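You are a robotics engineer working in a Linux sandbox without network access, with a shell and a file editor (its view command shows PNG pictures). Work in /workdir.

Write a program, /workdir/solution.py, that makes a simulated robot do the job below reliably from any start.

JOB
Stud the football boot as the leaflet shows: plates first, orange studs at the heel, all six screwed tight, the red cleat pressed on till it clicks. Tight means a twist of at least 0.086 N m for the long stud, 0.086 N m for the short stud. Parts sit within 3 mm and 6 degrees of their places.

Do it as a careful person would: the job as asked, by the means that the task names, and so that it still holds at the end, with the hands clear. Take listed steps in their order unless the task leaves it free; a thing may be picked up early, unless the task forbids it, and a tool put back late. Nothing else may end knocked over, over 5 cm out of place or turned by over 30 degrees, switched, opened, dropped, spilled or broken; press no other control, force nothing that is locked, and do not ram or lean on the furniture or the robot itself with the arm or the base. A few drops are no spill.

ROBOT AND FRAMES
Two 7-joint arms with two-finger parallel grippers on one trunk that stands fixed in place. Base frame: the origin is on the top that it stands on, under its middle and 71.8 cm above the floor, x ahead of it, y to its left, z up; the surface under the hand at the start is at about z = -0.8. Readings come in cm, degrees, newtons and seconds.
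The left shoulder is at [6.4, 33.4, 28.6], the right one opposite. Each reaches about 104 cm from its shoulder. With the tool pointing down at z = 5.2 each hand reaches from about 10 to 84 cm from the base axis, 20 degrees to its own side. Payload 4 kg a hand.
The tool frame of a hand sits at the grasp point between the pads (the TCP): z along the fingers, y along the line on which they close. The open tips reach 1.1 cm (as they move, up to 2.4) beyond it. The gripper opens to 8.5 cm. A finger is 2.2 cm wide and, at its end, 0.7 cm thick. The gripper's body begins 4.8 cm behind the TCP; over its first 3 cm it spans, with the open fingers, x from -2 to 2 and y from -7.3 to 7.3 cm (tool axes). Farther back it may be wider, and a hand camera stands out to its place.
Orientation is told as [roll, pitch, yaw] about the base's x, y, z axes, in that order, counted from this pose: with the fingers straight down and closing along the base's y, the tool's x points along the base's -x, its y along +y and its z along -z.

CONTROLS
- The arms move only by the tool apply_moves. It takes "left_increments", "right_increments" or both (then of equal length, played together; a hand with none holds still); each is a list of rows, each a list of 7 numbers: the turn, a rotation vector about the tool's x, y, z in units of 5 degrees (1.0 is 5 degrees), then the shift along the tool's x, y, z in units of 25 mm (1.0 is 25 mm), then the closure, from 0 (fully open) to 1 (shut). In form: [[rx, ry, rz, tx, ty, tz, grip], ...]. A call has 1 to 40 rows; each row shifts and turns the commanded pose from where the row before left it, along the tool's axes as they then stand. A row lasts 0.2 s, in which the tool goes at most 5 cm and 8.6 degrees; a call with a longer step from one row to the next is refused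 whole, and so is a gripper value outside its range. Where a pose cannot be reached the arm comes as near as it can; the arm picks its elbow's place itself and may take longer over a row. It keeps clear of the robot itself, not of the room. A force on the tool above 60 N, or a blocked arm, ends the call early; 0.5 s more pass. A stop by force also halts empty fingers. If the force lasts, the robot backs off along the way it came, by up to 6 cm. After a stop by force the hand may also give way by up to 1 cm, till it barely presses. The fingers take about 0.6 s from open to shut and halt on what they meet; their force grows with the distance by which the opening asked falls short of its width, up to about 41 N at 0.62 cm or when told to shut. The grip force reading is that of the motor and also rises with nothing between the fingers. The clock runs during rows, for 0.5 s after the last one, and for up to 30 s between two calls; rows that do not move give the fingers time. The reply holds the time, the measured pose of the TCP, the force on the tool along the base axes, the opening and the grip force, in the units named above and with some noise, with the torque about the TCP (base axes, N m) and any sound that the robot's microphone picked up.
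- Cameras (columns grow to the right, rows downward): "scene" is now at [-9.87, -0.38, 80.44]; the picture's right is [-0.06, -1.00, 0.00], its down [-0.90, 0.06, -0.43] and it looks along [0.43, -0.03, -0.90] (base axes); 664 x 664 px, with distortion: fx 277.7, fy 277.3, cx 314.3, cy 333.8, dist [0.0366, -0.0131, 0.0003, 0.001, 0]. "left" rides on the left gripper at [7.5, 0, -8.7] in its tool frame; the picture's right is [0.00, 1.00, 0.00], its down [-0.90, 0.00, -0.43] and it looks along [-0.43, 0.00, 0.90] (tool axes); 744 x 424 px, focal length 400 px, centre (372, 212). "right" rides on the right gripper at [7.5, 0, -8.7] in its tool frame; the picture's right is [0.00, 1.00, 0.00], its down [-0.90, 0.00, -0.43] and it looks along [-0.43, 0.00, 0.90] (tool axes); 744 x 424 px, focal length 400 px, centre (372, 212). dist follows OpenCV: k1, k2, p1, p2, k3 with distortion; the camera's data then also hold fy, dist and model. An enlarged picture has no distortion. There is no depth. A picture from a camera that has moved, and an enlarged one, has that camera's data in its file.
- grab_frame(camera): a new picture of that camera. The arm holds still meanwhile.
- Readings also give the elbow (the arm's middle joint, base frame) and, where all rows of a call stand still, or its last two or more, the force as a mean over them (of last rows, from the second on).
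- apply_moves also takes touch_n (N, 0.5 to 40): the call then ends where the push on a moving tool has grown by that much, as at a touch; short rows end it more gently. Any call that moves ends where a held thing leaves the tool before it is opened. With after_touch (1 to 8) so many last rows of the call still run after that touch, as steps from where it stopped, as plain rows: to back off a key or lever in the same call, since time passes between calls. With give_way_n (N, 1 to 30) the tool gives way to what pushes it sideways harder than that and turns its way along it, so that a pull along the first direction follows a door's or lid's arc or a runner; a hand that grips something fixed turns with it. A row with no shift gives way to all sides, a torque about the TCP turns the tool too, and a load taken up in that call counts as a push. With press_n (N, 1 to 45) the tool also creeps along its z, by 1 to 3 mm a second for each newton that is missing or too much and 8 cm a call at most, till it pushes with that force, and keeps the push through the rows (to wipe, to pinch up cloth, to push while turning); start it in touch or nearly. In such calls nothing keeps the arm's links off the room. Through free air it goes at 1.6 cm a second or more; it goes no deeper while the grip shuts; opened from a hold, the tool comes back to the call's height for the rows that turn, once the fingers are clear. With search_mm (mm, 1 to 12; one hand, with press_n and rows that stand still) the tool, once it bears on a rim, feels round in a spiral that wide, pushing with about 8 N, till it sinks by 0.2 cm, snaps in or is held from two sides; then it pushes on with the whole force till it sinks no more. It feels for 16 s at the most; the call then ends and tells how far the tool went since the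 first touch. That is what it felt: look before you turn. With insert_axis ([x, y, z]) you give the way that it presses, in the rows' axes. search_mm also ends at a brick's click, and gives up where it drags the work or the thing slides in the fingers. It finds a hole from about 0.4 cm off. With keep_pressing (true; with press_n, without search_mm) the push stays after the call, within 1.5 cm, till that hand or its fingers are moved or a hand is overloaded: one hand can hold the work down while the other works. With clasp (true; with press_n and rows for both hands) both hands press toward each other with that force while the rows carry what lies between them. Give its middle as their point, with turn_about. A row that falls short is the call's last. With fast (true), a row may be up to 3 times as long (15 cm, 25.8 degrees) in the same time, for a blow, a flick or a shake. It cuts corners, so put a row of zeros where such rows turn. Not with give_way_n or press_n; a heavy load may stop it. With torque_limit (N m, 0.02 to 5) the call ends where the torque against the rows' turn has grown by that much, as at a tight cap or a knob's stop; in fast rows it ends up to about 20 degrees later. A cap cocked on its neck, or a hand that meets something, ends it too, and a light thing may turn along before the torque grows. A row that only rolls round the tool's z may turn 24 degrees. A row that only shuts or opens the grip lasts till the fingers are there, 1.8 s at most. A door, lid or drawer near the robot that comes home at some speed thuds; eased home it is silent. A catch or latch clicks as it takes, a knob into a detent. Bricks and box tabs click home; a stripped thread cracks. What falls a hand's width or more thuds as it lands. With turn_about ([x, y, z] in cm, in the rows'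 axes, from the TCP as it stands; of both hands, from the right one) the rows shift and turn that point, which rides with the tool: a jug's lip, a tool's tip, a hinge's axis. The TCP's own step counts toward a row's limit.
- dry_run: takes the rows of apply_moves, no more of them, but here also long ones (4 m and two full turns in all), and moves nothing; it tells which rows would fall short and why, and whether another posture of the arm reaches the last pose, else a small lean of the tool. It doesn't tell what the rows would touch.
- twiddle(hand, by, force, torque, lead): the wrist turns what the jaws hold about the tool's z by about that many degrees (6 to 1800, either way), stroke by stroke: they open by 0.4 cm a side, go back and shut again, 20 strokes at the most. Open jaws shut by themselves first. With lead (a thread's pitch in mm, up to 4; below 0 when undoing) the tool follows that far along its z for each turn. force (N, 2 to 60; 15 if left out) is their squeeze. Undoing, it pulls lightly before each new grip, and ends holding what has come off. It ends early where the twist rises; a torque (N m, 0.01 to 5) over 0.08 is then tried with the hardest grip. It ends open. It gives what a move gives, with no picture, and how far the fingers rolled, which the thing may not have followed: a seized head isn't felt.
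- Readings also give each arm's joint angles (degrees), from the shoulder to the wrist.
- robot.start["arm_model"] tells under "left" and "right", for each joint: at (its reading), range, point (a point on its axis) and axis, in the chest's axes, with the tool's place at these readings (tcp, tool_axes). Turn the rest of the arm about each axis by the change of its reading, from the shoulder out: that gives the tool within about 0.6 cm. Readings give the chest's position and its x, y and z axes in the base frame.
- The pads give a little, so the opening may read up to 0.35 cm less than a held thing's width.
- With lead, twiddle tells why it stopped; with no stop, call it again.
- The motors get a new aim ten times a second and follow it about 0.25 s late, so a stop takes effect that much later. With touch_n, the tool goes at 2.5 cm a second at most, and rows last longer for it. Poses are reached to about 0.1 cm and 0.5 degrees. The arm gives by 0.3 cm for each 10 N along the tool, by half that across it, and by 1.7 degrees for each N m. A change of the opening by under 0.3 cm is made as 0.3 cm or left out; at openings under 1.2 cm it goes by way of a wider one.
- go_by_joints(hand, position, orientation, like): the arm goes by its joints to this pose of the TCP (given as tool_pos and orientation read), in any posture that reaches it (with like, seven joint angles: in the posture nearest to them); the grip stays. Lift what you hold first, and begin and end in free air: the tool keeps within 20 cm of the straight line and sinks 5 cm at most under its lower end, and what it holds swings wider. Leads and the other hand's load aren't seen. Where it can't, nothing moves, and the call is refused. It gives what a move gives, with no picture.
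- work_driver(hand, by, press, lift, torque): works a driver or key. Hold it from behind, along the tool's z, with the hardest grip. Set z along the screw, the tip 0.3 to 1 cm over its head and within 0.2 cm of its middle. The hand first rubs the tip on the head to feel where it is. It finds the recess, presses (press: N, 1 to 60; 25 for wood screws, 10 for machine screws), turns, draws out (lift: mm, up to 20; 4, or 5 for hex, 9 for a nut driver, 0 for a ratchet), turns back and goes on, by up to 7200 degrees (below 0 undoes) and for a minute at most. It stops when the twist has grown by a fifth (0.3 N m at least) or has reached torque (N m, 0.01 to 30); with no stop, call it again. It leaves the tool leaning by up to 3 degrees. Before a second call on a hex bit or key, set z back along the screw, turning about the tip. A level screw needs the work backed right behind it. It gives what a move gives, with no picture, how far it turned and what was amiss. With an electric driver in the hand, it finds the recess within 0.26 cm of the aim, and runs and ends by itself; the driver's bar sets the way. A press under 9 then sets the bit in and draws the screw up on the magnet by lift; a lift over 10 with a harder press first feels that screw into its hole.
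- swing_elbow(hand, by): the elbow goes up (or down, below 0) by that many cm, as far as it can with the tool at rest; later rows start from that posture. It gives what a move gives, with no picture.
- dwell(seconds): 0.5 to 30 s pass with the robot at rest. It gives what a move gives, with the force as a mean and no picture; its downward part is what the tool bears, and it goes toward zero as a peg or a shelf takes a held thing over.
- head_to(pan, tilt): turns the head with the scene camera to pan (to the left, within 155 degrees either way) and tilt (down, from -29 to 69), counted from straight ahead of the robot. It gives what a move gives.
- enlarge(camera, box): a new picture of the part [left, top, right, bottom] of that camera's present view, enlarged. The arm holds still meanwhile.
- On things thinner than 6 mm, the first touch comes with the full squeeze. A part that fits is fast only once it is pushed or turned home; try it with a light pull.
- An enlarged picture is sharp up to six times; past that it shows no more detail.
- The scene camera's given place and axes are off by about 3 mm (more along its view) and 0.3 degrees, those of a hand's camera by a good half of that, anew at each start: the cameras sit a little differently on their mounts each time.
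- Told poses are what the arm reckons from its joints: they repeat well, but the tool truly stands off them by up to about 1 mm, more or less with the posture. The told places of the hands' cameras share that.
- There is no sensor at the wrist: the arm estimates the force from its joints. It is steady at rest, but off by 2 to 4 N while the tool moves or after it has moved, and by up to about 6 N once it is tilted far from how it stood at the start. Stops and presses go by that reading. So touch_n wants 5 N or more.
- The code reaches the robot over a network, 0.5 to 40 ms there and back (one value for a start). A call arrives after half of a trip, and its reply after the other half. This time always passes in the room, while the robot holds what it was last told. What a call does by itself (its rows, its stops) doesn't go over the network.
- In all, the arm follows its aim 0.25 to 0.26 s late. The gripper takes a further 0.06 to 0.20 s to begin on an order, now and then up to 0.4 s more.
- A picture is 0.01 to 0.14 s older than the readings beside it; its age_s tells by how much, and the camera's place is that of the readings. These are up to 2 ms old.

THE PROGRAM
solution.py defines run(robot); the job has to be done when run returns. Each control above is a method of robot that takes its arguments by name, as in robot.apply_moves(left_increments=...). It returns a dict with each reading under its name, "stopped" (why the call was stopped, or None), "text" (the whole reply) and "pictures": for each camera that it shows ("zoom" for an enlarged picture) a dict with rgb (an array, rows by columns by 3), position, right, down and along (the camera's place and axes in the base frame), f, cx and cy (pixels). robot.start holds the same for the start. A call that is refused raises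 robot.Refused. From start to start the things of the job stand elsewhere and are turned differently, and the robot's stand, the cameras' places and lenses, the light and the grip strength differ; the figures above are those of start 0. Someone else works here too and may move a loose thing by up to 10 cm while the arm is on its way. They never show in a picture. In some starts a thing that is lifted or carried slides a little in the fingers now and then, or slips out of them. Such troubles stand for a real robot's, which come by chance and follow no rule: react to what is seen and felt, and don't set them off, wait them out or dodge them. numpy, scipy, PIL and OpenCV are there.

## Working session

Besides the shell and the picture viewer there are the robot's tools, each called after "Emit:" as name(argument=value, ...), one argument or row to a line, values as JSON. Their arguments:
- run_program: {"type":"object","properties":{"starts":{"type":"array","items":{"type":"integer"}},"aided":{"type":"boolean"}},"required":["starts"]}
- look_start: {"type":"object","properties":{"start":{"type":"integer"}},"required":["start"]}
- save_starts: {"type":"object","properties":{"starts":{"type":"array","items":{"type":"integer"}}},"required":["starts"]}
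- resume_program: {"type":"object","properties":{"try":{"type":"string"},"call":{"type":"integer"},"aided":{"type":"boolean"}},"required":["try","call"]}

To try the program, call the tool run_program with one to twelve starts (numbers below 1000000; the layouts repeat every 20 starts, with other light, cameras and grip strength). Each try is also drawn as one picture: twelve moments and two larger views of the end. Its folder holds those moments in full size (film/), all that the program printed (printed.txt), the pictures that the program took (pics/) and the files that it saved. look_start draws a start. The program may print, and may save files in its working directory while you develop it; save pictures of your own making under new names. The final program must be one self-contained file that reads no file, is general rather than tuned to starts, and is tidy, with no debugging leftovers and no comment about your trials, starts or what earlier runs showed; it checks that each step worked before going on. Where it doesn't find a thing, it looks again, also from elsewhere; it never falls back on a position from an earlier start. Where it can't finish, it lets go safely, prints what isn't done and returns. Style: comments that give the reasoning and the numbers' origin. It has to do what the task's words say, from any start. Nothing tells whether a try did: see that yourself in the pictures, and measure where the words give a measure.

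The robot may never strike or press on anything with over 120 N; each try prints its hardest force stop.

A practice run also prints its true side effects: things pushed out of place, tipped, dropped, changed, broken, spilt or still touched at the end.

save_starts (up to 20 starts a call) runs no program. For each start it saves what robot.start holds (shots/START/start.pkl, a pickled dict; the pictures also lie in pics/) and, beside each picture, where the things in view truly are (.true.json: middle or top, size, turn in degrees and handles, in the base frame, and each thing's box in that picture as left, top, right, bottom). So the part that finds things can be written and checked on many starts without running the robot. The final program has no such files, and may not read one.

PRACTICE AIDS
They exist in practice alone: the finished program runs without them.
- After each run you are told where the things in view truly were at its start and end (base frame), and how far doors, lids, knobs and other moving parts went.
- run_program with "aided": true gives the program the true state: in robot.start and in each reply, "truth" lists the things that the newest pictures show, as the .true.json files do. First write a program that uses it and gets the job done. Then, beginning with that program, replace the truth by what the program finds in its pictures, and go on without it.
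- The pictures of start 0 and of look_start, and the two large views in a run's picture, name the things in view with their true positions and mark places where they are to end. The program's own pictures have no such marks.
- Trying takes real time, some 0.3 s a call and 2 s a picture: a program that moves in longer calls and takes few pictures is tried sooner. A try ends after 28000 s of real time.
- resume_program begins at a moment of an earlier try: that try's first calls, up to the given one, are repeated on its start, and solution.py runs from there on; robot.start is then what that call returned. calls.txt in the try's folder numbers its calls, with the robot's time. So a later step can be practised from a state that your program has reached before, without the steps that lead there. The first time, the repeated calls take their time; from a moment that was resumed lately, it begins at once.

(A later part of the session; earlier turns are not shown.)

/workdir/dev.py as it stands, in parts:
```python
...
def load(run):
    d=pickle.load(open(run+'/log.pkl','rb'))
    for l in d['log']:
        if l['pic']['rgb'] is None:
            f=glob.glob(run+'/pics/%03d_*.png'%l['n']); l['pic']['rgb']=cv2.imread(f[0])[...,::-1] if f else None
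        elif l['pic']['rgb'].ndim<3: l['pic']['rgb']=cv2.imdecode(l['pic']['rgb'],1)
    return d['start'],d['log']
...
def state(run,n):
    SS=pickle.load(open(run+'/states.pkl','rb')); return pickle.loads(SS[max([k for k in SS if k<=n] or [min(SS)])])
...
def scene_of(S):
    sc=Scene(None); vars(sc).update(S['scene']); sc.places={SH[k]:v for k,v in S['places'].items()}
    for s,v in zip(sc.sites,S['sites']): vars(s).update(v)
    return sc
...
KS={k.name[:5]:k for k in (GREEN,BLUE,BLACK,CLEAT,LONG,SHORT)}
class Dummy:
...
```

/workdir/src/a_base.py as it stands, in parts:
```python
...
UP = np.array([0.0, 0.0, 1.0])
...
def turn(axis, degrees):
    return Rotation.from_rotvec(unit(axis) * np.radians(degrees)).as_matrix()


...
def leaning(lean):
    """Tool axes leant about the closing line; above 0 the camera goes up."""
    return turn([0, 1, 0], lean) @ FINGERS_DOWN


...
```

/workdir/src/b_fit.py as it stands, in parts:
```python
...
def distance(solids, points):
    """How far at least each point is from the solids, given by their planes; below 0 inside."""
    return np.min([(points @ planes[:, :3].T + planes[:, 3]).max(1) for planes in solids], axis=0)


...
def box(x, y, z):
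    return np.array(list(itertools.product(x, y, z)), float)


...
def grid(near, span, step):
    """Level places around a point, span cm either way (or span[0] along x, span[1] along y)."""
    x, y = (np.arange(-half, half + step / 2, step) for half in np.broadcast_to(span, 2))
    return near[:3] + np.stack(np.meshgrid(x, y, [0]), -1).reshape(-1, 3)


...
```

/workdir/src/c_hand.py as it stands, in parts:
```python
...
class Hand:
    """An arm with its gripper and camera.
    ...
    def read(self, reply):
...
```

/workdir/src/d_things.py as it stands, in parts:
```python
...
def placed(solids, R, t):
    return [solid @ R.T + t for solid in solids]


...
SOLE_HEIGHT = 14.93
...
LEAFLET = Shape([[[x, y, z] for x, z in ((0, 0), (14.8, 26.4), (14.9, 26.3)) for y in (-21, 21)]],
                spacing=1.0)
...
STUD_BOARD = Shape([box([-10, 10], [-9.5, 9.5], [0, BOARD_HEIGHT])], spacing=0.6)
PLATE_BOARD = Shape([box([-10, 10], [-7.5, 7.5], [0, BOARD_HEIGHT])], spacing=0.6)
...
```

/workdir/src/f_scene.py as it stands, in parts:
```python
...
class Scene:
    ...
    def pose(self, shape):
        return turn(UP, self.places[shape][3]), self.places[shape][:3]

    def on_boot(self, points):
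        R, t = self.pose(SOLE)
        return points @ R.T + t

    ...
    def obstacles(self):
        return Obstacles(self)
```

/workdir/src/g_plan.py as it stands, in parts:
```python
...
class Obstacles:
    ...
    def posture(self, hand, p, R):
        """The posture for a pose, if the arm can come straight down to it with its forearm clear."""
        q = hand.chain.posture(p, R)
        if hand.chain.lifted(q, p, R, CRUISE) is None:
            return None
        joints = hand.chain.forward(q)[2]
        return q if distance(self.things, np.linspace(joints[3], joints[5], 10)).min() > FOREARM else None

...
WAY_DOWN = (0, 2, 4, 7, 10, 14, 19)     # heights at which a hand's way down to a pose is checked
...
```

```bash
cd /workdir && cat src/j_job.py
```

```text
# ---------------------------------------------------------------- the job

HOVER = 2.8     # held this far above its post, a part does not hide the post from the hand's camera


class Job:
    def __init__(self, robot):
        self.robot = robot
        self.hands = [Hand(robot, "right"), Hand(robot, "left")]
        self.scene = Scene(robot)
        self.grasp = None       # the grasp in force, if a hand holds a part
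        self.failed = []        # the grasps that did not work
        self.troubles = Trouble, robot.Refused

    # ------------------------------------------------------------ getting about

    def park(self, but=None):
        for hand in sorted(self.hands, key=lambda hand: hand.aim_p[2]):
            if hand is not but:
                hand.park()

    def go(self, hand, p, R):
        """Go to a pose from above. The way across is the lowest clear one, so nothing can fall far."""
        self.park(but=hand)
        obstacles = self.scene.obstacles()
        posture = hand.chain.posture(p, R)
        for z in (9, 22, 25, 28, CRUISE):
            z = max(z, p[2], min(hand.aim_p[2], CRUISE))
            start, goal = at_height(hand.aim_p, max(z, hand.aim_p[2])), hand.chain.lifted(posture, p, R, z)
            if z >= CRUISE or goal is not None and all(
                    min(obstacles.room(*pose)) > 1.6 for pose in hand.route(start, at_height(p, z), R, goal)):
                break
        hand.travel(at_height(p, z), R, goal)
        if np.linalg.norm(hand.aim_p - p) > 0.2:
            hand.move(p, R)
        if np.linalg.norm(hand.p - p) > 0.6:
            raise Trouble(f"the {hand.name} hand was stopped on its way")

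    def survey(self):
        self.park()
        self.scene.survey()

    def hands_for(self, spot):
        """The hands, the nearer first."""
        return sorted(self.hands, key=lambda hand: hand.reach(spot))

    # ------------------------------------------------------------ the boot

    def find_boot(self, hand):
        scene = self.scene
        middle = scene.boot[:3]
        self.go(hand, *looking_at(middle, hand.easy_yaw(middle, scene.boot[3] + 90), CRUISE + 3))
        if not scene.find(hand.look(), SOLE, range(0, 360, 3), 0.5):
            raise Trouble("the boot is not where it was")

    def touch(self, hand, point, opening, above):
        """The height at which the finger tips meet something within `above` cm of a point on the boot."""
        R = down(hand.easy_yaw(point, self.scene.boot[3] + 90))
        self.go(hand, point + (TIP + above + 2) * UP, R)
        hand.set_jaws(opening)
        hand.move(point + (TIP + above) * UP, R)
        if not hand.feel(2 * above):
            raise Trouble("the fingers met nothing")
        return hand.p[2] - TIP

    def calibrate(self, hand):
        """Feel the sole's height, and learn how the hand's camera truly sits on its mount.

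        The posts must come out at the same places from three sides and from higher up.
        """
        TAG[0] = "cal"  #DEV
        scene = self.scene
        self.find_boot(hand)
        hand.sole = self.touch(hand, scene.on_boot(ARCH), 1.3, above=1.3)
        scene.set_sole(hand.sole)
        hand.rise(5)
        hand.set_jaws(WIDE_OPEN)
        pins = Shape(scene.pins(), spacing=0.08)
        marks = np.array([pin.mean(0) for pin in pins.solids])
        views, seen = [], []
        for side, height in ((0, 28), (-100, 10), (0, 10), (100, 10)):
            middle = scene.on_boot(marks.mean(0))
            self.go(hand, *looking_at(middle, hand.easy_yaw(middle) + side, hand.sole + height))
            view = hand.look(middle, 16)
            # As yet the camera may show the boot up to 1.5 cm too near or too far.
            x, share = max((scene.sight_boot(view, lift, 0.5) for lift in np.linspace(-1.5, 1.5, 7)),
                           key=lambda sight: sight[1])
            note("pin", x, x - scene.boot, share)  #DEV
            if share < 0.4:
                raise Trouble("the boot's posts are not to be made out")
            views.append(view)
            seen.append(view.project(marks @ turn(UP, x[3]).T + x[:3]))
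            scene.places[SOLE] = np.r_[x[:2], hand.sole, x[3]]

        def locate(x, view):
            R, eye = view.corrected(x[4:])
            return R.T @ turn(UP, x[3]), R.T @ (x[:3] - eye)

        def misses(x):
            out = [view.pixels(placed([marks], *locate(x, view))[0]) - pixels for view, pixels in zip(views, seen)]
            return np.r_[np.ravel(out), (x - told) / spread]

        # The mount is off by about 0.2 cm, more along the view, and 0.2 degrees.
        told, spread = np.r_[scene.boot, np.zeros(6)], np.array([1, 1, FIXED, 3, 0.2, 0.2, 0.7, 0.2, 0.2, 0.2])
        x = least_squares(misses, told).x
        for shape in (Shape(SOLE.solids[:2] + pins.solids), pins):
            x, shares = fit_edges([(view, shape, locate) for view in views], x, spread, [0.1, 0.07, 0.06, 0.06])
        note("cal", hand.name, x, shares)  #DEV
        if not shares.min() > 0.35:
            raise Trouble("the pictures of the boot do not agree")
        scene.places[SOLE], hand.mount = x[:4], x[4:]
        hand.white = scene.white_in(views[0])

    def prepare(self):
        scene = self.scene
        self.survey()
        by_head, view = scene.boot[:3], scene.views[0]
        for hand in self.hands:
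            if not hand.mount.any():
                self.calibrate(hand)
        error = scene.boot[:3] - view.on_level(view.project(by_head), scene.boot[2])
        note("head error", error, scene.white, [h.white for h in self.hands])  #DEV
        if np.linalg.norm(error) < 2:
            scene.mount[:3] += error @ view.R

    # ------------------------------------------------------------ fetching a part

    def viewpoints(self, hand, spot):
        """Two poses, best at right angles, from which the hand's camera sees a spot; or none."""
        obstacles, poses = self.scene.obstacles(), {}
        for yaw in range(0, 360, 20):
            p, R = looking_at(spot, yaw, CRUISE)
            if obstacles.in_sight(spot, p + R @ CAMERA) and min(obstacles.room(p, R, WIDE_OPEN)) > 4:
                q = hand.chain.posture(p, R)
                if q is not None and min(arm.reach(p) for arm in self.hands) > 19:
                    poses[yaw] = p, R, strain(hand, q)
        pair = min(((a, b) for a, b in itertools.combinations(poses, 2) if abs(wrap(a - b)) >= 40), default=(),
                   key=lambda ab: abs(abs(wrap(ab[0] - ab[1])) - 90) / 40 + poses[ab[0]][2] + poses[ab[1]][2])
        return [poses[yaw][:2] for yaw in pair]

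    def measure(self, kind, spot):
        """Look at a spot from two sides. Gives the part there, or None, and the views."""
        for hand in self.hands_for(spot):
            views = []
            for pose in self.viewpoints(hand, spot):
                self.go(hand, *pose)
                if hand.opening < WIDE_OPEN:
                    hand.set_jaws(WIDE_OPEN)
                views.append(hand.look(spot, 5 + 2 * kind.radius))
            if views:
                return (measure_plate if isinstance(kind, Plate) else measure_round)(views, kind, spot), views
        return None, []

    def spots_to_try(self, kind):
        """Spots where the head saw the kind's colour; then those seen by a hand, from all round the boot."""
        scene = self.scene
        yield from scene.likely_spots(kind)[:4]
        for offset in ([12, 0, 0], [0, -22, 0], [0, 22, 0], [-12, 0, 0], [0, -44, 0], [0, 44, 0]):
            at = at_height(scene.boot, scene.table) + offset
            hand = self.hands_for(at)[0]
            self.go(hand, *looking_at(at, hand.easy_yaw(at), CRUISE))
            hand.set_jaws(WIDE_OPEN)
            scene.spot_parts(hand.look())
            yield from scene.likely_spots(kind)[:3]

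    def find_part(self, kind):
        TAG[0] = "survey"  #DEV
        self.survey()
        note("loose", [(k.name[:5], *np.round(s, 1).tolist()) for k, s in self.scene.loose])  #DEV
        for spot in self.spots_to_try(kind):
            TAG[0] = "measure " + kind.name  #DEV
            part, views = self.measure(kind, spot)
            if part:
                self.scene.single_out(spot, part)
                return part, views
            self.scene.false.append((kind, spot))
            self.scene.loose = [item for item in self.scene.loose if item[1] is not spot]
        self.scene.false = [item for item in self.scene.false if item[0] is not kind]
        raise Trouble(f"no loose {kind.name} is to be seen")

    def tool_over(self, hand, site, grasp):
        """The tool's axes for putting a part on its site."""
        heading = self.scene.boot[3]
        if isinstance(site.kind, Plate):
            heading += 180 * (grasp.frame[:, 0] @ level(heading) < 0)
        else:
            # Closing along the boot keeps the fingers off the plate's rib.
            heading = hand.easy_yaw(self.scene.on_boot(site.at), heading + 90)
        return turn(UP, heading) @ grasp.hold.R

    def pick(self, grasp, views):
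        """Close on the part and lift it. Gives the part in the tool's frame."""
        hand, part, kind = grasp.hand, grasp.part, grasp.part.kind
        TAG[0] = "pick " + kind.name  #DEV
        self.park(but=hand)
        hand.set_jaws(grasp.opening)
        self.go(hand, grasp.p + 4 * UP, grasp.R)
        # A last look from near: someone may have moved the part meanwhile.
        lean = FIXED if part.tilt < 0.01 else 2
        near = hand.look(part.middle, 4 + 2 * kind.radius)
        now, share = fit_part(views + [near], part, [0.2, 0.2, 0.2, lean, lean, 5], [0.2, 0.12, 0.07, 0.07])
        note("near", now.middle, now.middle - part.middle, share, colour_share(near, now))  #DEV
        if share < 0.2 or colour_share(near, now) < 0.3:
            raise Trouble(f"the {kind.name} is no longer where it was")
        p = grasp.p + now.middle - part.middle
        hand.settle(p + (kind.height + 0.3) * UP, grasp.R)
        if hand.feel(hand.p[2] - p[2], step=0.15) and hand.p[2] - p[2] > 0.25:
            raise Trouble(f"the fingers met something beside the {kind.name}")
        hand.set_jaws(0.0)
        note("closed", hand.p - p, hand.gap)  #DEV
        if not hand.holds(grasp.width):
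            hand.set_jaws(grasp.opening)
            raise Trouble(f"the fingers missed the {kind.name}")
        # The closing jaws have squared the part up and centred it between them.
        held = Part(kind, grasp.hold.R.T, hand.R.T @ (now.t - hand.p) * [1, 0, 1])
        self.grasp = grasp
        # The parts weigh next to nothing: one that pulls back is caught on the boot.
        if hand.move(hand.aim_p + 1.5 * UP, step=0.25, touch_n=12):
            self.let_go(0.65)
            raise Trouble(f"the {kind.name} is stuck")
        return held

    def set_down(self):
        """Lower the held part till it touches, and let go."""
        grasp, hand = self.grasp, self.grasp.hand
        p, R = grasp.release
        if hand.holds(grasp.width):
            self.go(hand, p + 1.5 * UP, R)
        if hand.holds(grasp.width) and hand.feel(1.6, step=0.08):
            hand.rise(0.05)
        note("set down", hand.p - p, hand.gap)  #DEV
        self.let_go(1.5)
        hand.rise(3, step=1.0)

    def let_go(self, play):
        self.grasp.hand.set_jaws(self.grasp.width + play)
        self.grasp = None

    def fetch(self, site):
        """Take a part for the site in a direct hold; one that has fallen over is stood up first."""
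        kind, scene = site.kind, self.scene

        def liking(hand, grasp):
            mark = 6 * sum(np.linalg.norm(other.p - grasp.p) < 1.5 and abs(other.R[:, 1] @ grasp.R[:, 1]) > 0.9
                           for other in self.failed)
            if not grasp.hold.direct:
                return -mark
            p, R = scene.on_boot(site.at) + (TIP + 1) * UP, self.tool_over(hand, site, grasp)
            q = obstacles.posture(hand, p, R) if obstacles.room(p, R, grasp.opening, (4, 10))[1] > 1.5 else None
            return -np.inf if q is None else -mark - strain(hand, q)

        for _ in range(5):
            part, views = self.find_part(kind)
            obstacles = scene.obstacles()
            grasp = plan_grasp(obstacles, part, self.hands_for(part.t), liking)
            if grasp and not grasp.hold.direct:
                grasp.release = plan_set_down(scene, obstacles, grasp, self.hands)
            grasp and note("grasp", grasp.hand.name, grasp.p, grasp.R[:, 2], grasp.R[:, 0], grasp.worth, grasp.opening, {k: v for k, v in vars(grasp.hold).items() if k not in ("R", "grip")}, obstacles.room(grasp.p, grasp.R, grasp.opening, WAY_DOWN), grasp.release and (grasp.release[0], grasp.release[1][:, 2]))  #DEV
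            try:
                if grasp is None or grasp.release is None:
                    raise Trouble(f"the fingers cannot get at the {kind.name}")
                held = self.pick(grasp, views)
            except Trouble:
                scene.awkward.append(part.middle)
                self.failed += [grasp] if grasp else []
                raise
            if grasp.hold.direct:
                return held
            self.set_down()
        raise Trouble(f"the {kind.name} does not stay upright")

    # ------------------------------------------------------------ putting it on

    def line_up(self, site, held):
        """Hover over the site and see in one picture how the part sits in the fingers and where the posts are.

        Gives the tool's pose that would have the part seated, the part in the tool's frame, and its colour_share.
        """
        scene, grasp, hand, kind = self.scene, self.grasp, self.grasp.hand, site.kind
        TAG[0] = "hover " + kind.name  #DEV

        def seated():
            R = self.tool_over(hand, site, grasp)
            return scene.on_boot(site.at) - R @ held.t, R

        for _ in range(4):
            p, R = seated()
            if hand.holds(grasp.width):
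                self.go(hand, p + (POST_HEIGHT + HOVER - site.at[2]) * UP, R)
            if not hand.holds(grasp.width):
                raise Trouble(f"the {kind.name} slipped out of the fingers")
            view = hand.look(scene.on_boot(site.at) + 1.5 * UP, 10)
            guess = held.moved(hand.R, hand.p)
            part = fit_held(view, guess, hand.R)
            held, share = part.moved(hand.R.T, -hand.R.T @ hand.p), colour_share(view, part)
            note("in hand", hand.R.T @ (part.t - guess.t), part.middle, share, hand.gap, self.robot.near(part.middle))  #DEV
            view.paint(view.free, part.solids, 0, 0.1 * view.scale(part.t))
            if not scene.pin_boot(view, hand.sole):
                self.find_boot(hand)
            elif np.linalg.norm(seated()[0] - p) < 0.5:
                return *seated(), held, share
        raise Trouble("the boot's posts are not to be made out")

    def put_on(self, site, held):
        """Lower the part over its posts or peg as far as it goes by itself, and let go."""
        grasp, hand, kind = self.grasp, self.grasp.hand, site.kind
        top = (PEG_HEIGHT if kind is CLEAT else POST_HEIGHT) - site.at[2]
        rest = THREAD if site.plate else BEAD if kind is CLEAT else 0
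        p, R, held, share = self.line_up(site, held)

        def is_straight():
            """A stud that has met the post's rim may tip over in the fingers; its cone then hides its colour."""
            part = held.moved(hand.R, hand.p)
            view = hand.look(part.middle, 10)
            note("straight", share, colour_share(view, fit_held(view, part, hand.R)))  #DEV
            return colour_share(view, fit_held(view, part, hand.R)) > 0.55 * share

        # The hole finds the post from 1.2 mm off. Along the pads, where pictures tell least, a new try aims anew.
        nudge = (0, -0.09, 0.09)[site.tries % 3] * level(heading_of(R[:, 0]))
        site.tries += 1
        hand.settle(p + nudge + (top + 0.3) * UP, R)
        note("settled", (hand.p - p) @ turn(UP, heading_of(R[:, 0])))  #DEV
        hand.feel(0.7)
        note("touch", (hand.p - p) @ turn(UP, heading_of(R[:, 0])), self.robot.near(p - 2 * UP))  #DEV
        if not (hand.p[2] - p[2] < top - 0.05 and hand.is_caught() and is_straight()):
            # Should the part have taken after all, it would lift the boot: so it is drawn back by feel.
            if not hand.feel(-1.0) and hand.holds(grasp.width):
                raise Trouble(f"the {kind.name} did not go on")
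        if hand.p[2] - p[2] > rest + 0.1:
            hand.feel(hand.p[2] - p[2] - rest + 0.15)
        note("down", hand.p - p, self.robot.near(p - 2 * UP))  #DEV
        self.let_go(0.65)
        site.filled = True
        hand.rise(2.5, step=1.0)

    def is_on(self, hand, site):
        """Look whether the part is at its site, and where the boot now is."""
        scene = self.scene
        TAG[0] = "check " + site.kind.name  #DEV
        for _ in range(2):
            at = scene.on_boot(site.at)
            self.go(hand, *looking_at(at, hand.easy_yaw(at, scene.boot[3] + 90), at[2] + 10))
            hand.set_jaws(WIDE_OPEN)
            view = hand.look(at, 14)
            whole = view.free.copy()
            view.paint(view.free, site.part.moved(*scene.pose(SOLE)).solids, 0, 0.3 * view.scale(at))
            if scene.pin_boot(view, hand.sole):
                break
            self.find_boot(hand)
        else:
            raise Trouble("the boot is not to be made out from near")
        view.free, guess = whole, site.part.moved(*scene.pose(SOLE))
        part, share = fit_part([view], guess, [0.3, 0.3, FIXED, FIXED, FIXED, 20 if site.plate else 3],
                               [0.3, 0.2, 0.1, 0.07])
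        note("is on", part.t - guess.t, share, colour_share(view, part), self.robot.near(part.middle))  #DEV
        return np.linalg.norm(part.t - guess.t) < 0.3 and share > 0.3 and colour_share(view, part) > 0.25

    def confirm(self, hand, site):
        if not self.is_on(hand, site):
            site.clear()
            raise Trouble(f"the {site.name} is not in its place")

    def top_of(self, site):
        return self.scene.on_boot(site.at) + site.kind.height * UP

    def press_home(self, hand, site):
        """Push on the cleat's top with the shut fingers; push fits take up to 45 N."""
        self.touch(hand, self.top_of(site), 0.0, above=0.8)
        for force in (25, 45, 45):
            if not any(arm.clicked for arm in self.hands):
                hand.press(force)
        hand.rise(3)
        if not any(arm.clicked for arm in self.hands):
            raise Trouble("the cleat did not click")

    def check_seat(self, hand, site):
        """Feel whether the part is right down; at worst it would stand 1 cm higher, on top of the posts."""
        excess = self.touch(hand, self.top_of(site), 0.0, above=1.2) - self.top_of(site)[2]
        note("height", excess)  #DEV
        hand.rise(3)
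        if excess > 0.2:
            site.fast, site.filled = False, not isinstance(site.kind, Plate)
            raise Trouble(f"the {site.name} stands {10 * excess:.1f} mm too high")

    def fit(self, site):
        hand = self.hands[0]
        if not site.filled:
            held = self.fetch(site)
            hand = self.grasp.hand
            for arm in self.hands:
                arm.clicked = False
            self.put_on(site, held)
        self.confirm(hand, site)
        if site.plate and not site.fast:
            hand.set_jaws(Spanner.LOOSE)
            post = self.scene.on_boot(site.at)
            self.go(hand, post + (TIP + 3) * UP, down(hand.easy_yaw(post)))
            Spanner(hand, self.scene, site).tighten()
            site.fast = True
            self.confirm(hand, site)
        if site.kind is CLEAT and not site.fast:
            self.press_home(hand, site)
            site.fast = True
        self.check_seat(hand, site)
        site.done = True

    def make_safe(self):
        """Put down whatever is still held: where it came from, or else on what is under it."""
        for _ in range(3):
            if self.grasp:
                with contextlib.suppress(*self.troubles):
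                    self.grasp.hand.rise(3)
                    self.set_down()
        if self.grasp:
            self.grasp.hand.feel(self.grasp.hand.p[2] - TIP - self.scene.table, step=0.08)
            self.let_go(1.5)

    # ------------------------------------------------------------ the whole job

    def persist(self, step, *arguments):
        """Try a step several times. Gives None once it has worked, else what went wrong last."""
        for _ in range(4):
            try:
                self.make_safe()
                return step(*arguments)
            except self.troubles as trouble:
                reason = str(trouble)
                print("Trouble:", reason[:150])  #DEV
                note("TROUBLE", reason)  #DEV
        return reason

    def run(self):
        sites = self.scene.sites
        unprepared = self.persist(self.prepare)
        reasons = dict.fromkeys(sites, unprepared or "its plate is missing")
        plates = {site.kind: site for site in sites if isinstance(site.kind, Plate)}
        for _, step in itertools.groupby(sites, lambda site: type(site.kind)):
            # Each step gets a second round, since taking one part away may have made room at another.
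            for site in list(step) * 2:
                if sites.index(site) in SKIP or 0 <= STOP < sites.index(site): continue  #DEV
                if not (unprepared or site.done or site.plate and not plates[site.plate].done):
                    note("SITE", site.name)  #DEV
                    reasons[site] = self.persist(self.fit, site)
        unparked = self.persist(self.park)
        for site in sites:
            if sites.index(site) in SKIP or 0 <= STOP < sites.index(site): continue  #DEV
            if not site.done:
                print(f"Not done: the {site.name} ({reasons[site]}).")
        if unparked:
            print(f"Not done: taking the hands away ({unparked}).")


def run(robot):
    Job(robot).run()
```

```bash
cd /workdir && cat src/x_log.py; cat dev.py; cat t37.py; cat sub.py; cat tb.sh; cat st.py
```

```text
import pickle, time, traceback
np.set_printoptions(precision=2,suppress=True,linewidth=250)
LOG=[]; TAG=['']; NOTES=[]; CALLS=[]; NOW=[0,0]
def note(*a):
    NOTES.append('%d %.0fs '%tuple(NOW)+' '.join(str(round(float(x),2)) if isinstance(x,(float,np.floating)) else ' '.join(str(x).replace('np.float64','').replace('array','').split()) for x in a))
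class Spy:
    """Records pictures with poses for offline work."""
    def __init__(s,robot): s._r=robot; s.start=robot.start; s.Refused=robot.Refused; s.last=robot.start; s.truth=robot.start.get('truth'); s.n=0
    def near(s,p):
        if not s.truth: return ''
        t=min(s.truth,key=lambda t:np.linalg.norm(t['centre']-p)); return '%s %s y%s t%s'%(t['name'][:5],t['centre'],t.get('yaw'),t.get('tilt'))
    def __getattr__(s,name):
        f=getattr(s._r,name)
        def g(**kw):
            try: r=f(**kw)
            except s.Refused as e:
                note('REFUSED',name,e); raise
            s.n+=1
            if r.get('truth'): s.truth=r['truth']
            if name in('grab_frame','enlarge'):
                pic=dict(list(r['pictures'].values())[0]); pic['rgb']=cv2.imencode('.png',np.asarray(pic['rgb']))[1]
                LOG.append(dict(tag=TAG[0],n=s.n,cam=kw['camera'],pic=pic,truth=r.get('truth'),read={k:v for k,v in s.last.items() if k.startswith(('left','right','clock'))}))
                CALLS.append('%d %s %s %s'%(s.n,name,kw['camera'],TAG[0]))
            else:
                s.last=r; h=kw.get('hand') or ('left' if 'left_increments' in kw else 'right')
                extra=[l[:330] for l in r['text'].split('\n') if not l.startswith(('left_','right_','chest','head','clock')) and 'joints allow' not in l]
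                extra=['touch' if "as much as was asked" in l else l for l in extra if 'stops so far' not in l]
                CALLS.append(' '.join(map(str,[s.n,r['clock'],name[:5],h[0],len(kw.get(h+'_increments',[])),{k:v for k,v in kw.items() if k.endswith(('_n','_mm'))} or '',r[h+'_tool_pos'],r[h+'_orientation'],'F',r[h+'_force'],'T',r[h+'_wrist_torque'][2],'g',r[h+'_finger_gap'],r[h+'_gripper_force'],'q',np.round(r[h+'_joint angles']).astype(int).tolist(),s.near(np.array(r[h+'_tool_pos'])-[0,0,2]),extra or ''])).replace(', ',','))
                if [e for e in extra if e!='touch']: NOW[0]=s.n; note('TEXT',extra)
            NOW[:]=s.n,s.last['clock']
            return r
        return g
_run=run
STATES={}; STATE=None
SH=[SOLE,LEAFLET,STUD_BOARD,PLATE_BOARD]
def save_state(J):
    sc=J.scene
    STATES[J.robot.n]=pickle.dumps(dict(n=J.robot.n,hands=[{k:getattr(h,k) for k in('mount','white','aim_p','aim_R','opening','sole')} for h in J.hands],
      scene={k:getattr(sc,k) for k in('table','mount','white')},places={SH.index(k):v for k,v in sc.places.items()},
      sites=[{k:getattr(s,k) for k in('filled','fast','done','turned','tries')} for s in sc.sites]))
_prep=Job.prepare
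def prep(J):
    if not STATE: return _prep(J)
    import base64
    d=pickle.loads(base64.b64decode(STATE)); J.robot.n=d['n']
    for h,v in zip(J.hands,d['hands']): vars(h).update(v)
    for h,v in zip(J.scene.sites,d['sites']): vars(h).update(v)
    vars(J.scene).update(d['scene']); J.scene.places={SH[k]:v for k,v in d['places'].items()}
Job.prepare=prep
def saving(f):
    def g(J,*a):
        save_state(J); note('STATE',f.__name__); return f(J,*a)
    return g
Job.fit=saving(Job.fit); Job.is_on=saving(Job.is_on)
def run(robot):
    robot=Spy(robot); t0=time.time()
    try: _run(robot)
    except Exception: print('\n'.join(l for l in traceback.format_exc().split('\n') if '^^' not in l)[-450:])
    st={k:v for k,v in robot.start.items() if k!='pictures'}
    pickle.dump(dict(start=st,log=LOG),open('log.pkl','wb'))
    pickle.dump(STATES,open('states.pkl','wb'))
    open('notes.txt','w').write('\n'.join(NOTES)+'\n'); open('trace.txt','w').write('\n'.join(CALLS)+'\n')
    print('clock',robot.last['clock'],'real',round(time.time()-t0),'cpu',round(time.process_time()))
import pickle,glob,sys,time
for f in sorted(glob.glob('/workdir/src/[a-w]_*.py')): exec(compile(open(f).read(),f,'exec'))
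np.set_printoptions(precision=3,suppress=True,linewidth=200)
def overlay(view,shape,R,t,size=220,half=None,cam=None):
    Rc,eye=cam or (view.R,view.eye)
    Rl,tl=Rc.T@R,Rc.T@(t-eye)
    P=view.pixels(shape.points[shape.edges(-Rl.T@tl)]@Rl.T+tl)
    c=(P.min(0)+P.max(0))/2; h=half or (P.max(0)-P.min(0)).max()*0.7
    s=size/2/h
    M=np.array([[s,0,size/2-s*c[0]],[0,s,size/2-s*c[1]]])
    im=cv2.warpAffine(view.rgb,M,(size,size),flags=cv2.INTER_CUBIC)
    for p in P: cv2.circle(im,tuple(np.round(M@[*p,1]).astype(int).tolist()),0,(0,255,255),-1)
    return im
def sheet(ims,cols,name='pics/a.png'):
    ims=list(ims)+[ims[0]*0]*(-len(ims)%cols)
    cv2.imwrite(name,np.vstack([np.hstack(ims[i:i+cols]) for i in range(0,len(ims),cols)])[...,::-1])
def load(run):
    d=pickle.load(open(run+'/log.pkl','rb'))
    for l in d['log']:
        if l['pic']['rgb'] is None:
            f=glob.glob(run+'/pics/%03d_*.png'%l['n']); l['pic']['rgb']=cv2.imread(f[0])[...,::-1] if f else None
        elif l['pic']['rgb'].ndim<3: l['pic']['rgb']=cv2.imdecode(l['pic']['rgb'],1)
    return d['start'],d['log']
def note(*a): print(*[round(float(x),3) if isinstance(x,(float,np.floating)) else str(x).replace('np.float64','') for x in a])
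TAG=['']
SH=[SOLE,LEAFLET,STUD_BOARD,PLATE_BOARD]
def state(run,n):
    SS=pickle.load(open(run+'/states.pkl','rb')); return pickle.loads(SS[max([k for k in SS if k<=n] or [min(SS)])])
def mk(l,S=None):
    c=l['cam']
    if c=='scene': return View(l['pic'],S['scene']['mount'],S['scene']['white'])
    h=S and S['hands'][c=='left']
    view=View(l['pic'],h['mount'],h['white']) if S else View(l['pic']); r=l['read']
    p=np.array(r[c+'_tool_pos']); R=Rotation.from_euler('xyz',r[c+'_orientation'],True).as_matrix()@FINGERS_DOWN; gap=r[c+'_finger_gap']
    view.paint(view.free,placed(finger_solids(gap),R,p-1.3*(gap/8.5)**3*R[:,2]),0,0.1*view.scale(p)); view.tool=p,R; return view
def scene_of(S):
    sc=Scene(None); vars(sc).update(S['scene']); sc.places={SH[k]:v for k,v in S['places'].items()}
    for s,v in zip(sc.sites,S['sites']): vars(s).update(v)
    return sc
import re
KS={k.name[:5]:k for k in (GREEN,BLUE,BLACK,CLEAT,LONG,SHORT)}
class Dummy:
    Refused=KeyError
    def __init__(s,st): s.start=st
_L={}
def case(run,n):
    """scene, hands, part, views of the measurement that ended at call n"""
    run='runs/'+run
    if run not in _L: _L[run]=load(run)
    st,L=_L[run]; S=state(run,n); sc=scene_of(S)
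    N=[l for l in open(run+'/notes.txt') if ' loose ' in l and int(l.split()[0])<=n][-1]
    sc.loose=[(KS[a[0]],np.array(a[1:])) for a in eval(N[N.index('['):])]
    M=[l for l in L if l['n']<=n and l['tag'].startswith('measure')][-2:]; kind=KS[M[0]['tag'][8:13]]
    V=[mk(l,S) for l in M]; sc.views=[mk(l,S) for l in L if l['n']<=n and l['cam']=='scene'][-2:]
    spot=min([s for k,s in sc.loose if k is kind],key=lambda s:np.linalg.norm(s-meeting_point(V,[np.array([372,212.])]*2)))
    part=(measure_plate if isinstance(kind,Plate) else measure_round)(V,kind,spot)
    hands=[Hand(Dummy(st),h) for h in('right','left')]
    for h,v in zip(hands,S['hands']): vars(h).update(v)
    return sc,hands,part,V,spot
exec(open('dev.py').read())
note=lambda *a:None
for run,n in (('028_start119',797),('028_start111',449),('028_start119',230)):
    sc,hands,part,V,spot=case(run,n); sc.single_out(spot,part); ob=sc.obstacles(); t0=time.time()
    g=plan_grasp(ob,part,hands); print(vars(g.hold),time.time()-t0)
    hand,hold,kind=g.hand,g.hold,part.kind
    spots=np.vstack([sc.on_boot(box([-6,-2,2,6],[-13,13],[-SOLE_HEIGHT])),*placed([grid(STUD_BOARD.corners.max(0)*UP,6,3)],*sc.pose(STUD_BOARD))])
    space=np.minimum(distance(ob.things,spots+UP),6)
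    for spot,free in zip(spots,space):
        if free<kind.radius+1.2: continue
        s=''
        for heading in range(0,360,20):
            R=turn(UP,heading)@leaning(hold.set_lean); pt=Part(kind,R@hold.R.T,np.zeros(3))
            lowest=min(np.vstack(pt.solids),key=lambda c:c[2]); p=spot+pt.R@hold.t-at_height(pt.middle,lowest[2]-hold.drop)
            floor,room=ob.room(p,R,g.width+1.5,WAY_DOWN)
            s+='f' if floor<-0.05 else 'r' if room<0.7 else 'k' if hand.chain.posture(p,R) is None else 'a' if ob.posture(hand,p,R) is None else 'O'
        if set(s)-set('r'): print(np.round(spot),s)
def sub(f,a,b):
    import glob
    f=glob.glob('/workdir/src/'+f+'_*.py')[0] if len(f)==1 else f
    s=open(f).read(); assert s.count(a)==1,(f,a,s.count(a)); open(f,'w').write(s.replace(a,b))
def cut(f,a,z,b):
    """replace from a up to (not including) z"""
    import glob
    f=glob.glob('/workdir/src/'+f+'_*.py')[0]
    s=open(f).read(); i=s.index(a); j=s.index(z,i+1) if z else len(s); open(f,'w').write(s[:i]+b+s[j:])
#!/bin/bash
# tb.sh run pattern before after
grep -v "find \|stroke\|STATE\| pin \|head shift\|out of reach, approached as far as the arm can: row 1'\|loose" runs/$1/notes.txt | grep -B$3 -A$4 "$2" | sed -E "s/'(direct|t|worth)': (\([^)]*\)|[A-Za-z0-9.]+),? ?//g; s/([0-9]\.[0-9]{2})[0-9]+/\1/g; s/[()']//g" | cut -c1-${5:-200}
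import sys,pickle,base64
s=pickle.loads(pickle.load(open(sys.argv[1]+'/states.pkl','rb'))[int(sys.argv[2])])
if '019_' in sys.argv[1]:
    C=pickle.load(open('cal2.pkl','rb')); k=int(sys.argv[1].split('start')[1])
    s['scene']['table']+=0.12
    for i in (1,2,3): s['places'][i][2]+=0.12
    for h,c in zip(s['hands'],('right','left')): h['mount']=C[k,c][1][4:]
print("STATE=%r"%base64.b64encode(pickle.dumps(s)))
```

```bash
cd /workdir && cat t35.py; echo ------; cat t36.py; echo -----; cat t17.py; nproc; free -g
```

```text
exec(open('dev.py').read())
import re
K={k.name:k for k in (GREEN,BLUE,BLACK,CLEAT,LONG,SHORT)}
def arr(s): return np.array(s.split(),float)
for k in (0,102,104,105,106,108,111,112,119):
    run='runs/028_start%d'%k; L={l['n']:l for l in pickle.load(open(run+'/log.pkl','rb'))['log']}; S=state(run,300); rows={}
    for line in open(run+'/notes.txt'):
        m=re.match(r'(\d+) \S+ (\w+ \w+) \[(.*?)\] (\S+) ',line)
        if m and m[2] in K: kind,far,tilt=K[m[2]],arr(m[3]),float(m[4])
        m=re.match(r'(\d+) \S+ near \[(.*?)\]',line)
        if m and tilt==0:
            l=L[int(m[1])]; near=arr(m[2]); T=min(l['truth'],key=lambda t:np.linalg.norm(t['centre']-near))['centre']
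            if np.linalg.norm(T-near)>0.6: continue
            tb=S['hands'][l['cam']=='left']['sole']-14.93; lv=tb+np.array([0,.8,2])+kind.height/2; sn=lv[np.argmin(abs(lv-near[2]))]
            rows.setdefault(kind.name[-5:] if 'plate' in kind.name else kind.name[:5],[]).append((far[2]-sn,near[2]-sn,T[2]-sn))
    print(k,*['%s %s'%(n,np.round(np.mean(r,0),2)) for n,r in rows.items()])
------
exec(open('dev.py').read())
import re
K={k.name:k for k in (GREEN,BLUE,BLACK,CLEAT,LONG,SHORT)}
def arr(s): return np.array(s.split(),float)
ALL=[]
for k in (0,102,104,105,106,108,111,112,119):
    run='runs/028_start%d'%k; L={l['n']:l for l in pickle.load(open(run+'/log.pkl','rb'))['log']}; S=state(run,300); rows=[]
    for line in open(run+'/notes.txt'):
        m=re.match(r'(\d+) \S+ (\w+ \w+) \[(.*?)\] (\S+) ',line)
        if m and m[2] in K: kind,far,tilt=K[m[2]],arr(m[3]),float(m[4])
        m=re.match(r'(\d+) \S+ near \[(.*?)\]',line)
        if m and tilt==0 and not isinstance(kind,Plate):
            l=L[int(m[1])]; near=arr(m[2]); T=min(l['truth'],key=lambda t:np.linalg.norm(t['centre']-near))['centre']
            if np.linalg.norm(T-near)>0.6: continue
            tb=S['hands'][l['cam']=='left']['sole']-14.9; lv=tb+np.array([0,.8,2]); sn=lv[np.argmin(abs(lv+kind.height/2-near[2]))]
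            l['pic']['rgb']=cv2.imdecode(l['pic']['rgb'],1); v=mk(l,S); A=turn(UP,heading_of(v.tool[1][:,0]))
            g=Part(kind,np.eye(3),at_height(far,sn))
            p,sh=fit_part([v],g,[0.2,0.2,FIXED,FIXED,FIXED,20],[0.2,0.12,0.07,0.07])
            p2,sh2=fit_part([v],g,[0.2,0.2,0.3,FIXED,FIXED,20],[0.2,0.12,0.07,0.07])
            rows.append([*((near-T)@A)[:2],*((p.middle-T)@A)[:2],*((p2.middle-T)@A),sh])
    print(k,len(rows),np.round(np.mean(rows,0),2)); ALL+=rows[:8]
print(np.mean(ALL,0),np.std(ALL,0))
-----
exec(open('dev.py').read())
import json
K={'long stud':LONG,'short stud':SHORT,'centre cleat':CLEAT,'black stud plate':BLACK,'blue stud plate':BLUE,'green stud plate':GREEN}
note=lambda *a:None
for n in map(int,sys.argv[1:]):
    s=pickle.load(open(f'shots/{n}/start.pkl','rb'))
    T=json.load(open(glob.glob(f'shots/{n}/pics/*scene*.true.json')[0])); T=T if isinstance(T,list) else T['things']
    class Rb: start=s
    J=Job(Rb); sc=J.scene
    b=[t for t in T if t['name']=='football boot'][0]; sc.table=b['foot_top_z'][0]
    sc.places[SOLE]=np.r_[at_height(b['centre']-1.2*level(b['yaw']),sc.table+15.05),b['yaw']]
    l=[t for t in T if t['name']=='football boot leaflet'][0]
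    sc.places[LEAFLET]=np.r_[at_height(l['centre']-9.65*level(l['yaw']+90),sc.table),l['yaw']+90]
    P=[(K[t['name']],t) for t in T if t['name'] in K]
    out=[]; t0=time.time()
    for site in sc.sites:
        c=[x for x in P if x[0] is site.kind]
        if not c: continue
        k,t=c[0]; P.remove(c[0])
        sc.loose=[(kk,at_height(tt['centre'],tt['foot_top_z'][0]+.5)) for kk,tt in P]
        if t['tilt']<8:
            part=Part(k,turn(UP,t['yaw']),at_height(t['centre'],t['foot_top_z'][0]))
            O=sc.obstacles()
            def liking(hand,grasp):
                if not grasp.hold.direct: return 0
                p,R=sc.on_boot(site.at)+(TIP+1)*UP,J.tool_over(hand,site,grasp)
                q=O.posture(hand,p,R) if O.room(p,R,grasp.opening,(4,10))[1]>1.5 else None
                return -np.inf if q is None else -strain(hand,q)
            hs=J.hands_for(part.t)
            g=plan_grasp(O,part,hs,liking)
            v=J.viewpoints(hs[0],part.middle)
            out.append(k.name[:3]+(' NONE' if not g else ' %s%s%d w%.0f'%(g.hand.name[0],'x' if g.hold.grip.spin else '',g.hold.lean,g.worth))+('' if v else ' NOVIEW'))
        site.filled=True
    print(n,' | '.join(out),round(time.time()-t0))
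2
               total        used        free      shared  buff/cache   available
Mem:               3           0           2           0           0           3
Swap:              0           0           0
```

```bash
cd /workdir && (timeout 280 python t35.py > o1.txt &) ; timeout 280 python t36.py; cat o1.txt
```

```text
0 8 [ 0.04  0.02  0.06 -0.02  0.   -0.02  0.01  0.89]
102 9 [ 0.02  0.04  0.05  0.02 -0.03  0.02 -0.14  0.85]
104 9 [-0.07  0.02 -0.05  0.02 -0.11  0.01 -0.15  0.88]
105 8 [-0.01  0.01  0.04  0.   -0.02  0.   -0.13  0.88]
106 7 [-0.03 -0.01 -0.01 -0.03 -0.06 -0.03 -0.16  0.88]
108 17 [-0.02  0.01  0.03  0.02 -0.02  0.02 -0.1   0.84]
111 7 [ 0.04 -0.01  0.05 -0.03 -0.01 -0.03 -0.1   0.88]
112 8 [ 0.01  0.01  0.07 -0.   -0.04 -0.   -0.11  0.86]
119 7 [-0.02 -0.04  0.04 -0.03 -0.03 -0.03 -0.1   0.9 ]
[-0.004  0.008  0.034 -0.003 -0.033 -0.004 -0.107  0.866] [0.06  0.046 0.059 0.043 0.082 0.043 0.076 0.068]
0 plate [ 0.01 -0.01 -0.01] red c [-0.09 -0.1  -0.05] long  [-0.1  -0.05 -0.05] short [-0.07 -0.06 -0.1 ]
102 plate [0.07 0.04 0.07] red c [-0.13 -0.06  0.04] long  [-0.1  -0.11  0.04] short [0.01 0.02 0.09]
104 plate [-0.06 -0.04 -0.02] red c [0.07 0.04 0.13] long  [0.09 0.03 0.13] short [0.13 0.08 0.08]
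105 plate [0.05 0.01 0.07] red c [-0.09 -0.05  0.03] long  [-0.15 -0.1   0.03] short [-0.14 -0.11  0.08]
106 plate [-0.05 -0.04  0.03] red c [-0.05 -0.07  0.07] long  [-0.06 -0.02  0.07] short [-0.   -0.02  0.12]
108 plate [ 0.04  0.01 -0.08] red c [-0.14 -0.13  0.07] long  [-0.2  -0.17  0.07] short [-0.14 -0.09  0.02]
111 plate [0.08 0.05 0.04] red c [-0.05 -0.04  0.06] long  [-0.05 -0.05  0.06] short [-0.05 -0.04  0.01]
112 plate [0.07 0.04 0.06] red c [-0.17 -0.14  0.04] long  [-0.19 -0.14  0.04] short [-0.15 -0.11 -0.01]
119 plate [0.03 0.02 0.  ] long  [-0.15 -0.11 -0.01] short [-0.09 -0.08  0.06]
```

```bash
cd /workdir && ls runs | tr '\n' ' ' && ls runs/*/states.pkl | wc -l && cat > t38.py <<'E'
exec(open('dev.py').read())
note=lambda *a:None
for k in (0,102,104,105,106,108,111,112,119):
    run='runs/028_start%d'%k
    st=pickle.load(open('shots/%d/start.pkl'%(k%20),'rb'))
    N=[l for l in open(run+'/notes.txt') if ' loose ' in l][3]; n=int(N.split()[0])
    S=state(run,n); sc=scene_of(S); sc.loose=[(KS[a[0]],np.array(a[1:])) for a in eval(N[N.index('['):])]
    hands=[Hand(Dummy(st),h) for h in('right','left')]; ob=sc.obstacles()
    spots=np.vstack([sc.on_boot(box([-6,-2,2,6],[-13,13],[-SOLE_HEIGHT])),*placed([grid(STUD_BOARD.corners.max(0)*UP,6,3)],*sc.pose(STUD_BOARD))])
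    space=np.minimum(distance(ob.things,spots+UP),6); t0=time.time()
    out=[]
    for hand in hands:
      for sl in (-40,40,50,60):
        c=[0,0]
        for i,(spot,free) in enumerate(zip(spots,space)):
            if free<2.2: continue
            for heading in range(0,360,20):
                R=turn(UP,heading)@leaning(sl); p=spot+0.9*UP-R[:,2]*2.1
                floor,room=ob.room(p,R,3.2,WAY_DOWN)
                if floor>-0.3 and room>0.7 and ob.posture(hand,p,R) is not None: c[i>=8]+=1
        out.append('%s%d:%s'%(hand.name[0],sl,c))
    print(k,np.round(sc.boot),np.round(sc.places[STUD_BOARD]),np.round(sc.places[PLATE_BOARD]),np.round(sc.places[LEAFLET]),*out,round(time.time()-t0))
E
python t38.py
```

```text
002_start0 004_start0 005_start0 006_start0 007_start0 008_start0 009_start0 010_start0 011_start0 012_start0 013_start1 013_start11 013_start14 013_start18 013_start19 013_start5 014_start0 014_start1 014_start3 015_start0 015_start3 016_start0 016_start2 016_start3 017_start0 017_start3 018_start0 019_start0 019_start1 019_start11 019_start14 019_start18 019_start19 019_start3 019_start5 020_start18 021_start18 022_start18 023_start0 024_start0 025_start0 026_start3 027_start3 028_start0 028_start102 028_start104 028_start105 028_start106 028_start108 028_start111 028_start112 028_start118 028_start119 29
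0 [ 25.   2.  14. 267.] [ 32. -24.  -1.   5.] [28. 24. -1.  5.] [ 46. -25.  -1.   5.] r-40:[4, 28] r40:[9, 29] r50:[3, 17] r60:[16, 30] l-40:[18, 3] l40:[15, 9] l50:[13, 5] l60:[25, 17] 20
102 [ 28.   7.  14. 256.] [ 28. -19.  -1. 173.] [ 34.  29.  -1. 173.] [ 41. -20.  -1.  -9.] r-40:[3, 7] r40:[3, 6] r50:[0, 1] r60:[18, 4] l-40:[16, 1] l40:[14, 1] l50:[9, 0] l60:[25, 9] 14
104 [ 27.   5.  14. 263.] [ 28. -20.  -1. 174.] [ 35.  26.  -1. 173.] [ 41. -22.  -1.  -7.] r-40:[1, 15] r40:[2, 22] r50:[1, 3] r60:[16, 9] l-40:[14, 2] l40:[12, 17] l50:[10, 2] l60:[25, 10] 20
105 [ 30.   6.  14. 260.] [ 30. -21.  -1. 176.] [ 34.  27.  -1. 176.] [ 44. -21.  -1.  -4.] r-40:[0, 21] r40:[0, 36] r50:[0, 9] r60:[18, 10] l-40:[12, 14] l40:[10, 25] l50:[8, 5] l60:[27, 17] 22
106 [ 26.   2.  14. 275.] [ 31. -23.  -1.   7.] [26. 24. -1. 11.] [ 45. -21.  -1.   7.] r-40:[0, 18] r40:[1, 19] r50:[1, 11] r60:[16, 15] l-40:[13, 2] l40:[11, 3] l50:[8, 0] l60:[25, 10] 16
108 [ 24.   9.  15. 275.] [ 29. -16.  -0.   3.] [28. 31. -0.  4.] [ 41. -15.  -0.   3.] r-40:[0, 11] r40:[1, 10] r50:[1, 3] r60:[15, 9] l-40:[14, 2] l40:[12, 4] l50:[9, 0] l60:[26, 8] 15
111 [ 26.   8.  14. 263.] [ 28. -17.  -1.  -1.] [ 29.  30.  -1. 179.] [ 42. -17.  -1.  -3.] r-40:[3, 7] r40:[4, 17] r50:[0, 3] r60:[16, 5] l-40:[14, 1] l40:[14, 7] l50:[8, 0] l60:[27, 10] 17
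112 [ 30.   1.  14. 263.] [ 29. -24.  -1. 174.] [ 34.  23.  -1. 174.] [ 43. -25.  -1.  -7.] r-40:[2, 2] r40:[1, 1] r50:[0, 0] r60:[17, 5] l-40:[12, 1] l40:[11, 1] l50:[9, 0] l60:[26, 9] 14
119 [ 25.   7.  15. 271.] [ 29. -18.  -0.   0.] [ 29.  29.  -0. 177.] [ 42. -17.  -0.   0.] r-40:[0, 16] r40:[1, 26] r50:[1, 5] r60:[15, 9] l-40:[14, 5] l40:[12, 12] l50:[8, 1] l60:[27, 13] 19
```

View /workdir/start0/pics/000_scene.png

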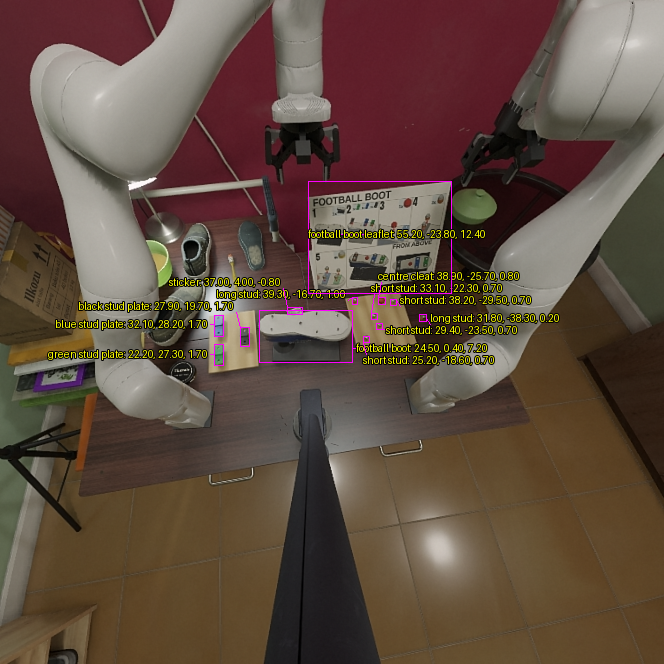

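```bash
cd /workdir && python t37.py 2>&1 | cut -c1-400
```

```text
{'grip': Grip(spin=0, width=1.7, band=(0, 1.2)), 'lean': 80, 'direct': False, 'R': array([[-0.174,  0.   , -0.985],
       [ 0.   ,  1.   ,  0.   ],
       [ 0.985,  0.   , -0.174]]), 't': array([2.048, 0.   , 1.367]), 'worth': np.float64(7.666666666666666), 'rest': 0, 'set_lean': np.float64(60.0), 'drop': 0} 1.0593106746673584
[12. 13. -0.] rrrrrrrraarrrrrrrr
[38. 14. -0.] kkkkkkrrrrrrrrrrrr
[12.  9. -0.] rrrrrrrarrrrrrrrrr
[38. 10. -0.] rkkkkkrrrrrrrrrrrr
[38.  6. -0.] rrkkkkrrrrrrrrrrrr
[39.  2. -0.] rrrrrarrrrrrrrrrrr
[ 24. -24.   0.] rrrrrrrrkrrrrarrrr
[ 24. -18.   0.] rrrrrrrrrkrrrkaarr
[ 27. -18.   0.] rrrrrrrrrkrrrrrrrr
[ 30. -18.   0.] rrrrrrrrrkrrrrrrrr
[ 24. -15.   0.] rrrrrrrrrkrrrkrrrr
[ 27. -15.   0.] rrrrrrrrrrrrrkrOrr
[ 24. -12.   0.] rrrrrrrrrakrrrrrrr
{'grip': Grip(spin=0, width=1.7, band=(0, 1.2)), 'lean': 60, 'direct': False, 'R': array([[-0.5  ,  0.   , -0.866],
       [ 0.   ,  1.   ,  0.   ],
       [ 0.866,  0.   , -0.5  ]]), 't': array([1.992, 0.   , 1.75 ]), 'worth': np.float64(9.658270440699363), 'rest': 0, 'set_lean': np.float64(60.0), 'drop': np.float64(0.34834591186012753)} 0.6995971202850342
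[14. 16. -1.] rrrkrrrraarrrrrrrr
[40. 13. -1.] kkkkkkrrrrrrrrrrrr
[13. 12. -1.] rrrrrrrrarrrrrrrrr
[39.  9. -1.] rrkkkrrrrrrrrrrrrr
[13.  8. -1.] rrrrrrrarrrrrrrrrr
[39.  5. -1.] rrrkkrrrrrrrrrrrrr
[ 22. -23.   0.] rrrrrrrrarrrrkaaar
[ 25. -23.   0.] rrrrrrrrrrrrraaarr
[ 31. -23.   0.] rrrrrrrrrrrrkaaOrr
[ 22. -20.   0.] rrrrrrrrrrrrrkarrr
[ 31. -17.   0.] rrrarrrrrrrrrrrrrr
[ 34. -17.   0.] rrrrarrrrrrrrrrrrr
[ 31. -14.   0.] rrrarrrrrrrrrrrrrr
[ 34. -14.   0.] rrrrrrrrrrrrkaarrr
[ 25. -11.   0.] rrrrrrrrrrrrrrrarr
[ 28. -11.   0.] rrrrrrrrrrkrrkarrr
[ 31. -11.   0.] rrrrrrrrrrrrrkrrrr
{'grip': Grip(spin=0, width=2.2, band=(0, 0.85)), 'lean': 150, 'direct': False, 'R': array([[ 0.866,  0.   , -0.5  ],
       [ 0.   ,  1.   ,  0.   ],
       [ 0.5  ,  0.   ,  0.866]]), 't': array([ 1.075,  0.   , -1.437]), 'worth': np.float64(3.4000000000000004), 'rest': 90, 'set_lean': np.float64(60.0), 'drop': 0} 2.4249565601348877
[12. 13. -0.] rrrrrrraaarrrrrrrr
[38. 13. -0.] kkkkkkrrrrrrrrrrrr
[12.  9. -0.] rrrrrrrarrrrrrrrrr
[38.  9. -0.] rkkkkkrrrrrrrrrrrr
[38.  5. -0.] rrrkkkrrrrrrrrrrrr
[ 25. -24.   1.] rrrrrrrrrrrrrrrarr
[ 22. -18.   1.] rrrrrrrrrkrrrrrrrr
[ 28. -18.   1.] rrrrrrrrrkrrrrrrrr
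[ 34. -18.   1.] rrrrarrrrrrrrrrrrr
[ 22. -15.   1.] rrrrrrrrrarrrrrarr
[ 28. -15.   1.] rrrrrrrrrrrrrraOrr
[ 31. -15.   1.] rrrrrrrrrrrrrarrrr
[ 34. -15.   1.] rrrrrrrrrkrrkrarrr
[ 22. -12.   1.] rrrrrrrrrakrrrrrrr
[ 31. -12.   1.] rrrrrrrrrrrrrrarrr
[ 34. -12.   1.] rrrrrrrrrrrrrrarrr
```

```bash
cd /workdir && cat > t39.py <<'E'
import cv2,glob,numpy as np
ims=[]
for n in range(20):
    f=glob.glob(f'shots/{n}/pics/*scene*.png')[0]; im=cv2.imread(f)[190:450,110:510]
    cv2.putText(im,str(n),(5,20),0,0.7,(0,255,255),2); ims.append(im)
cv2.imwrite('pics/a.png',np.vstack([np.hstack(ims[i:i+4]) for i in range(0,20,4)]))
E
python t39.py
```

```text
(no output)
```

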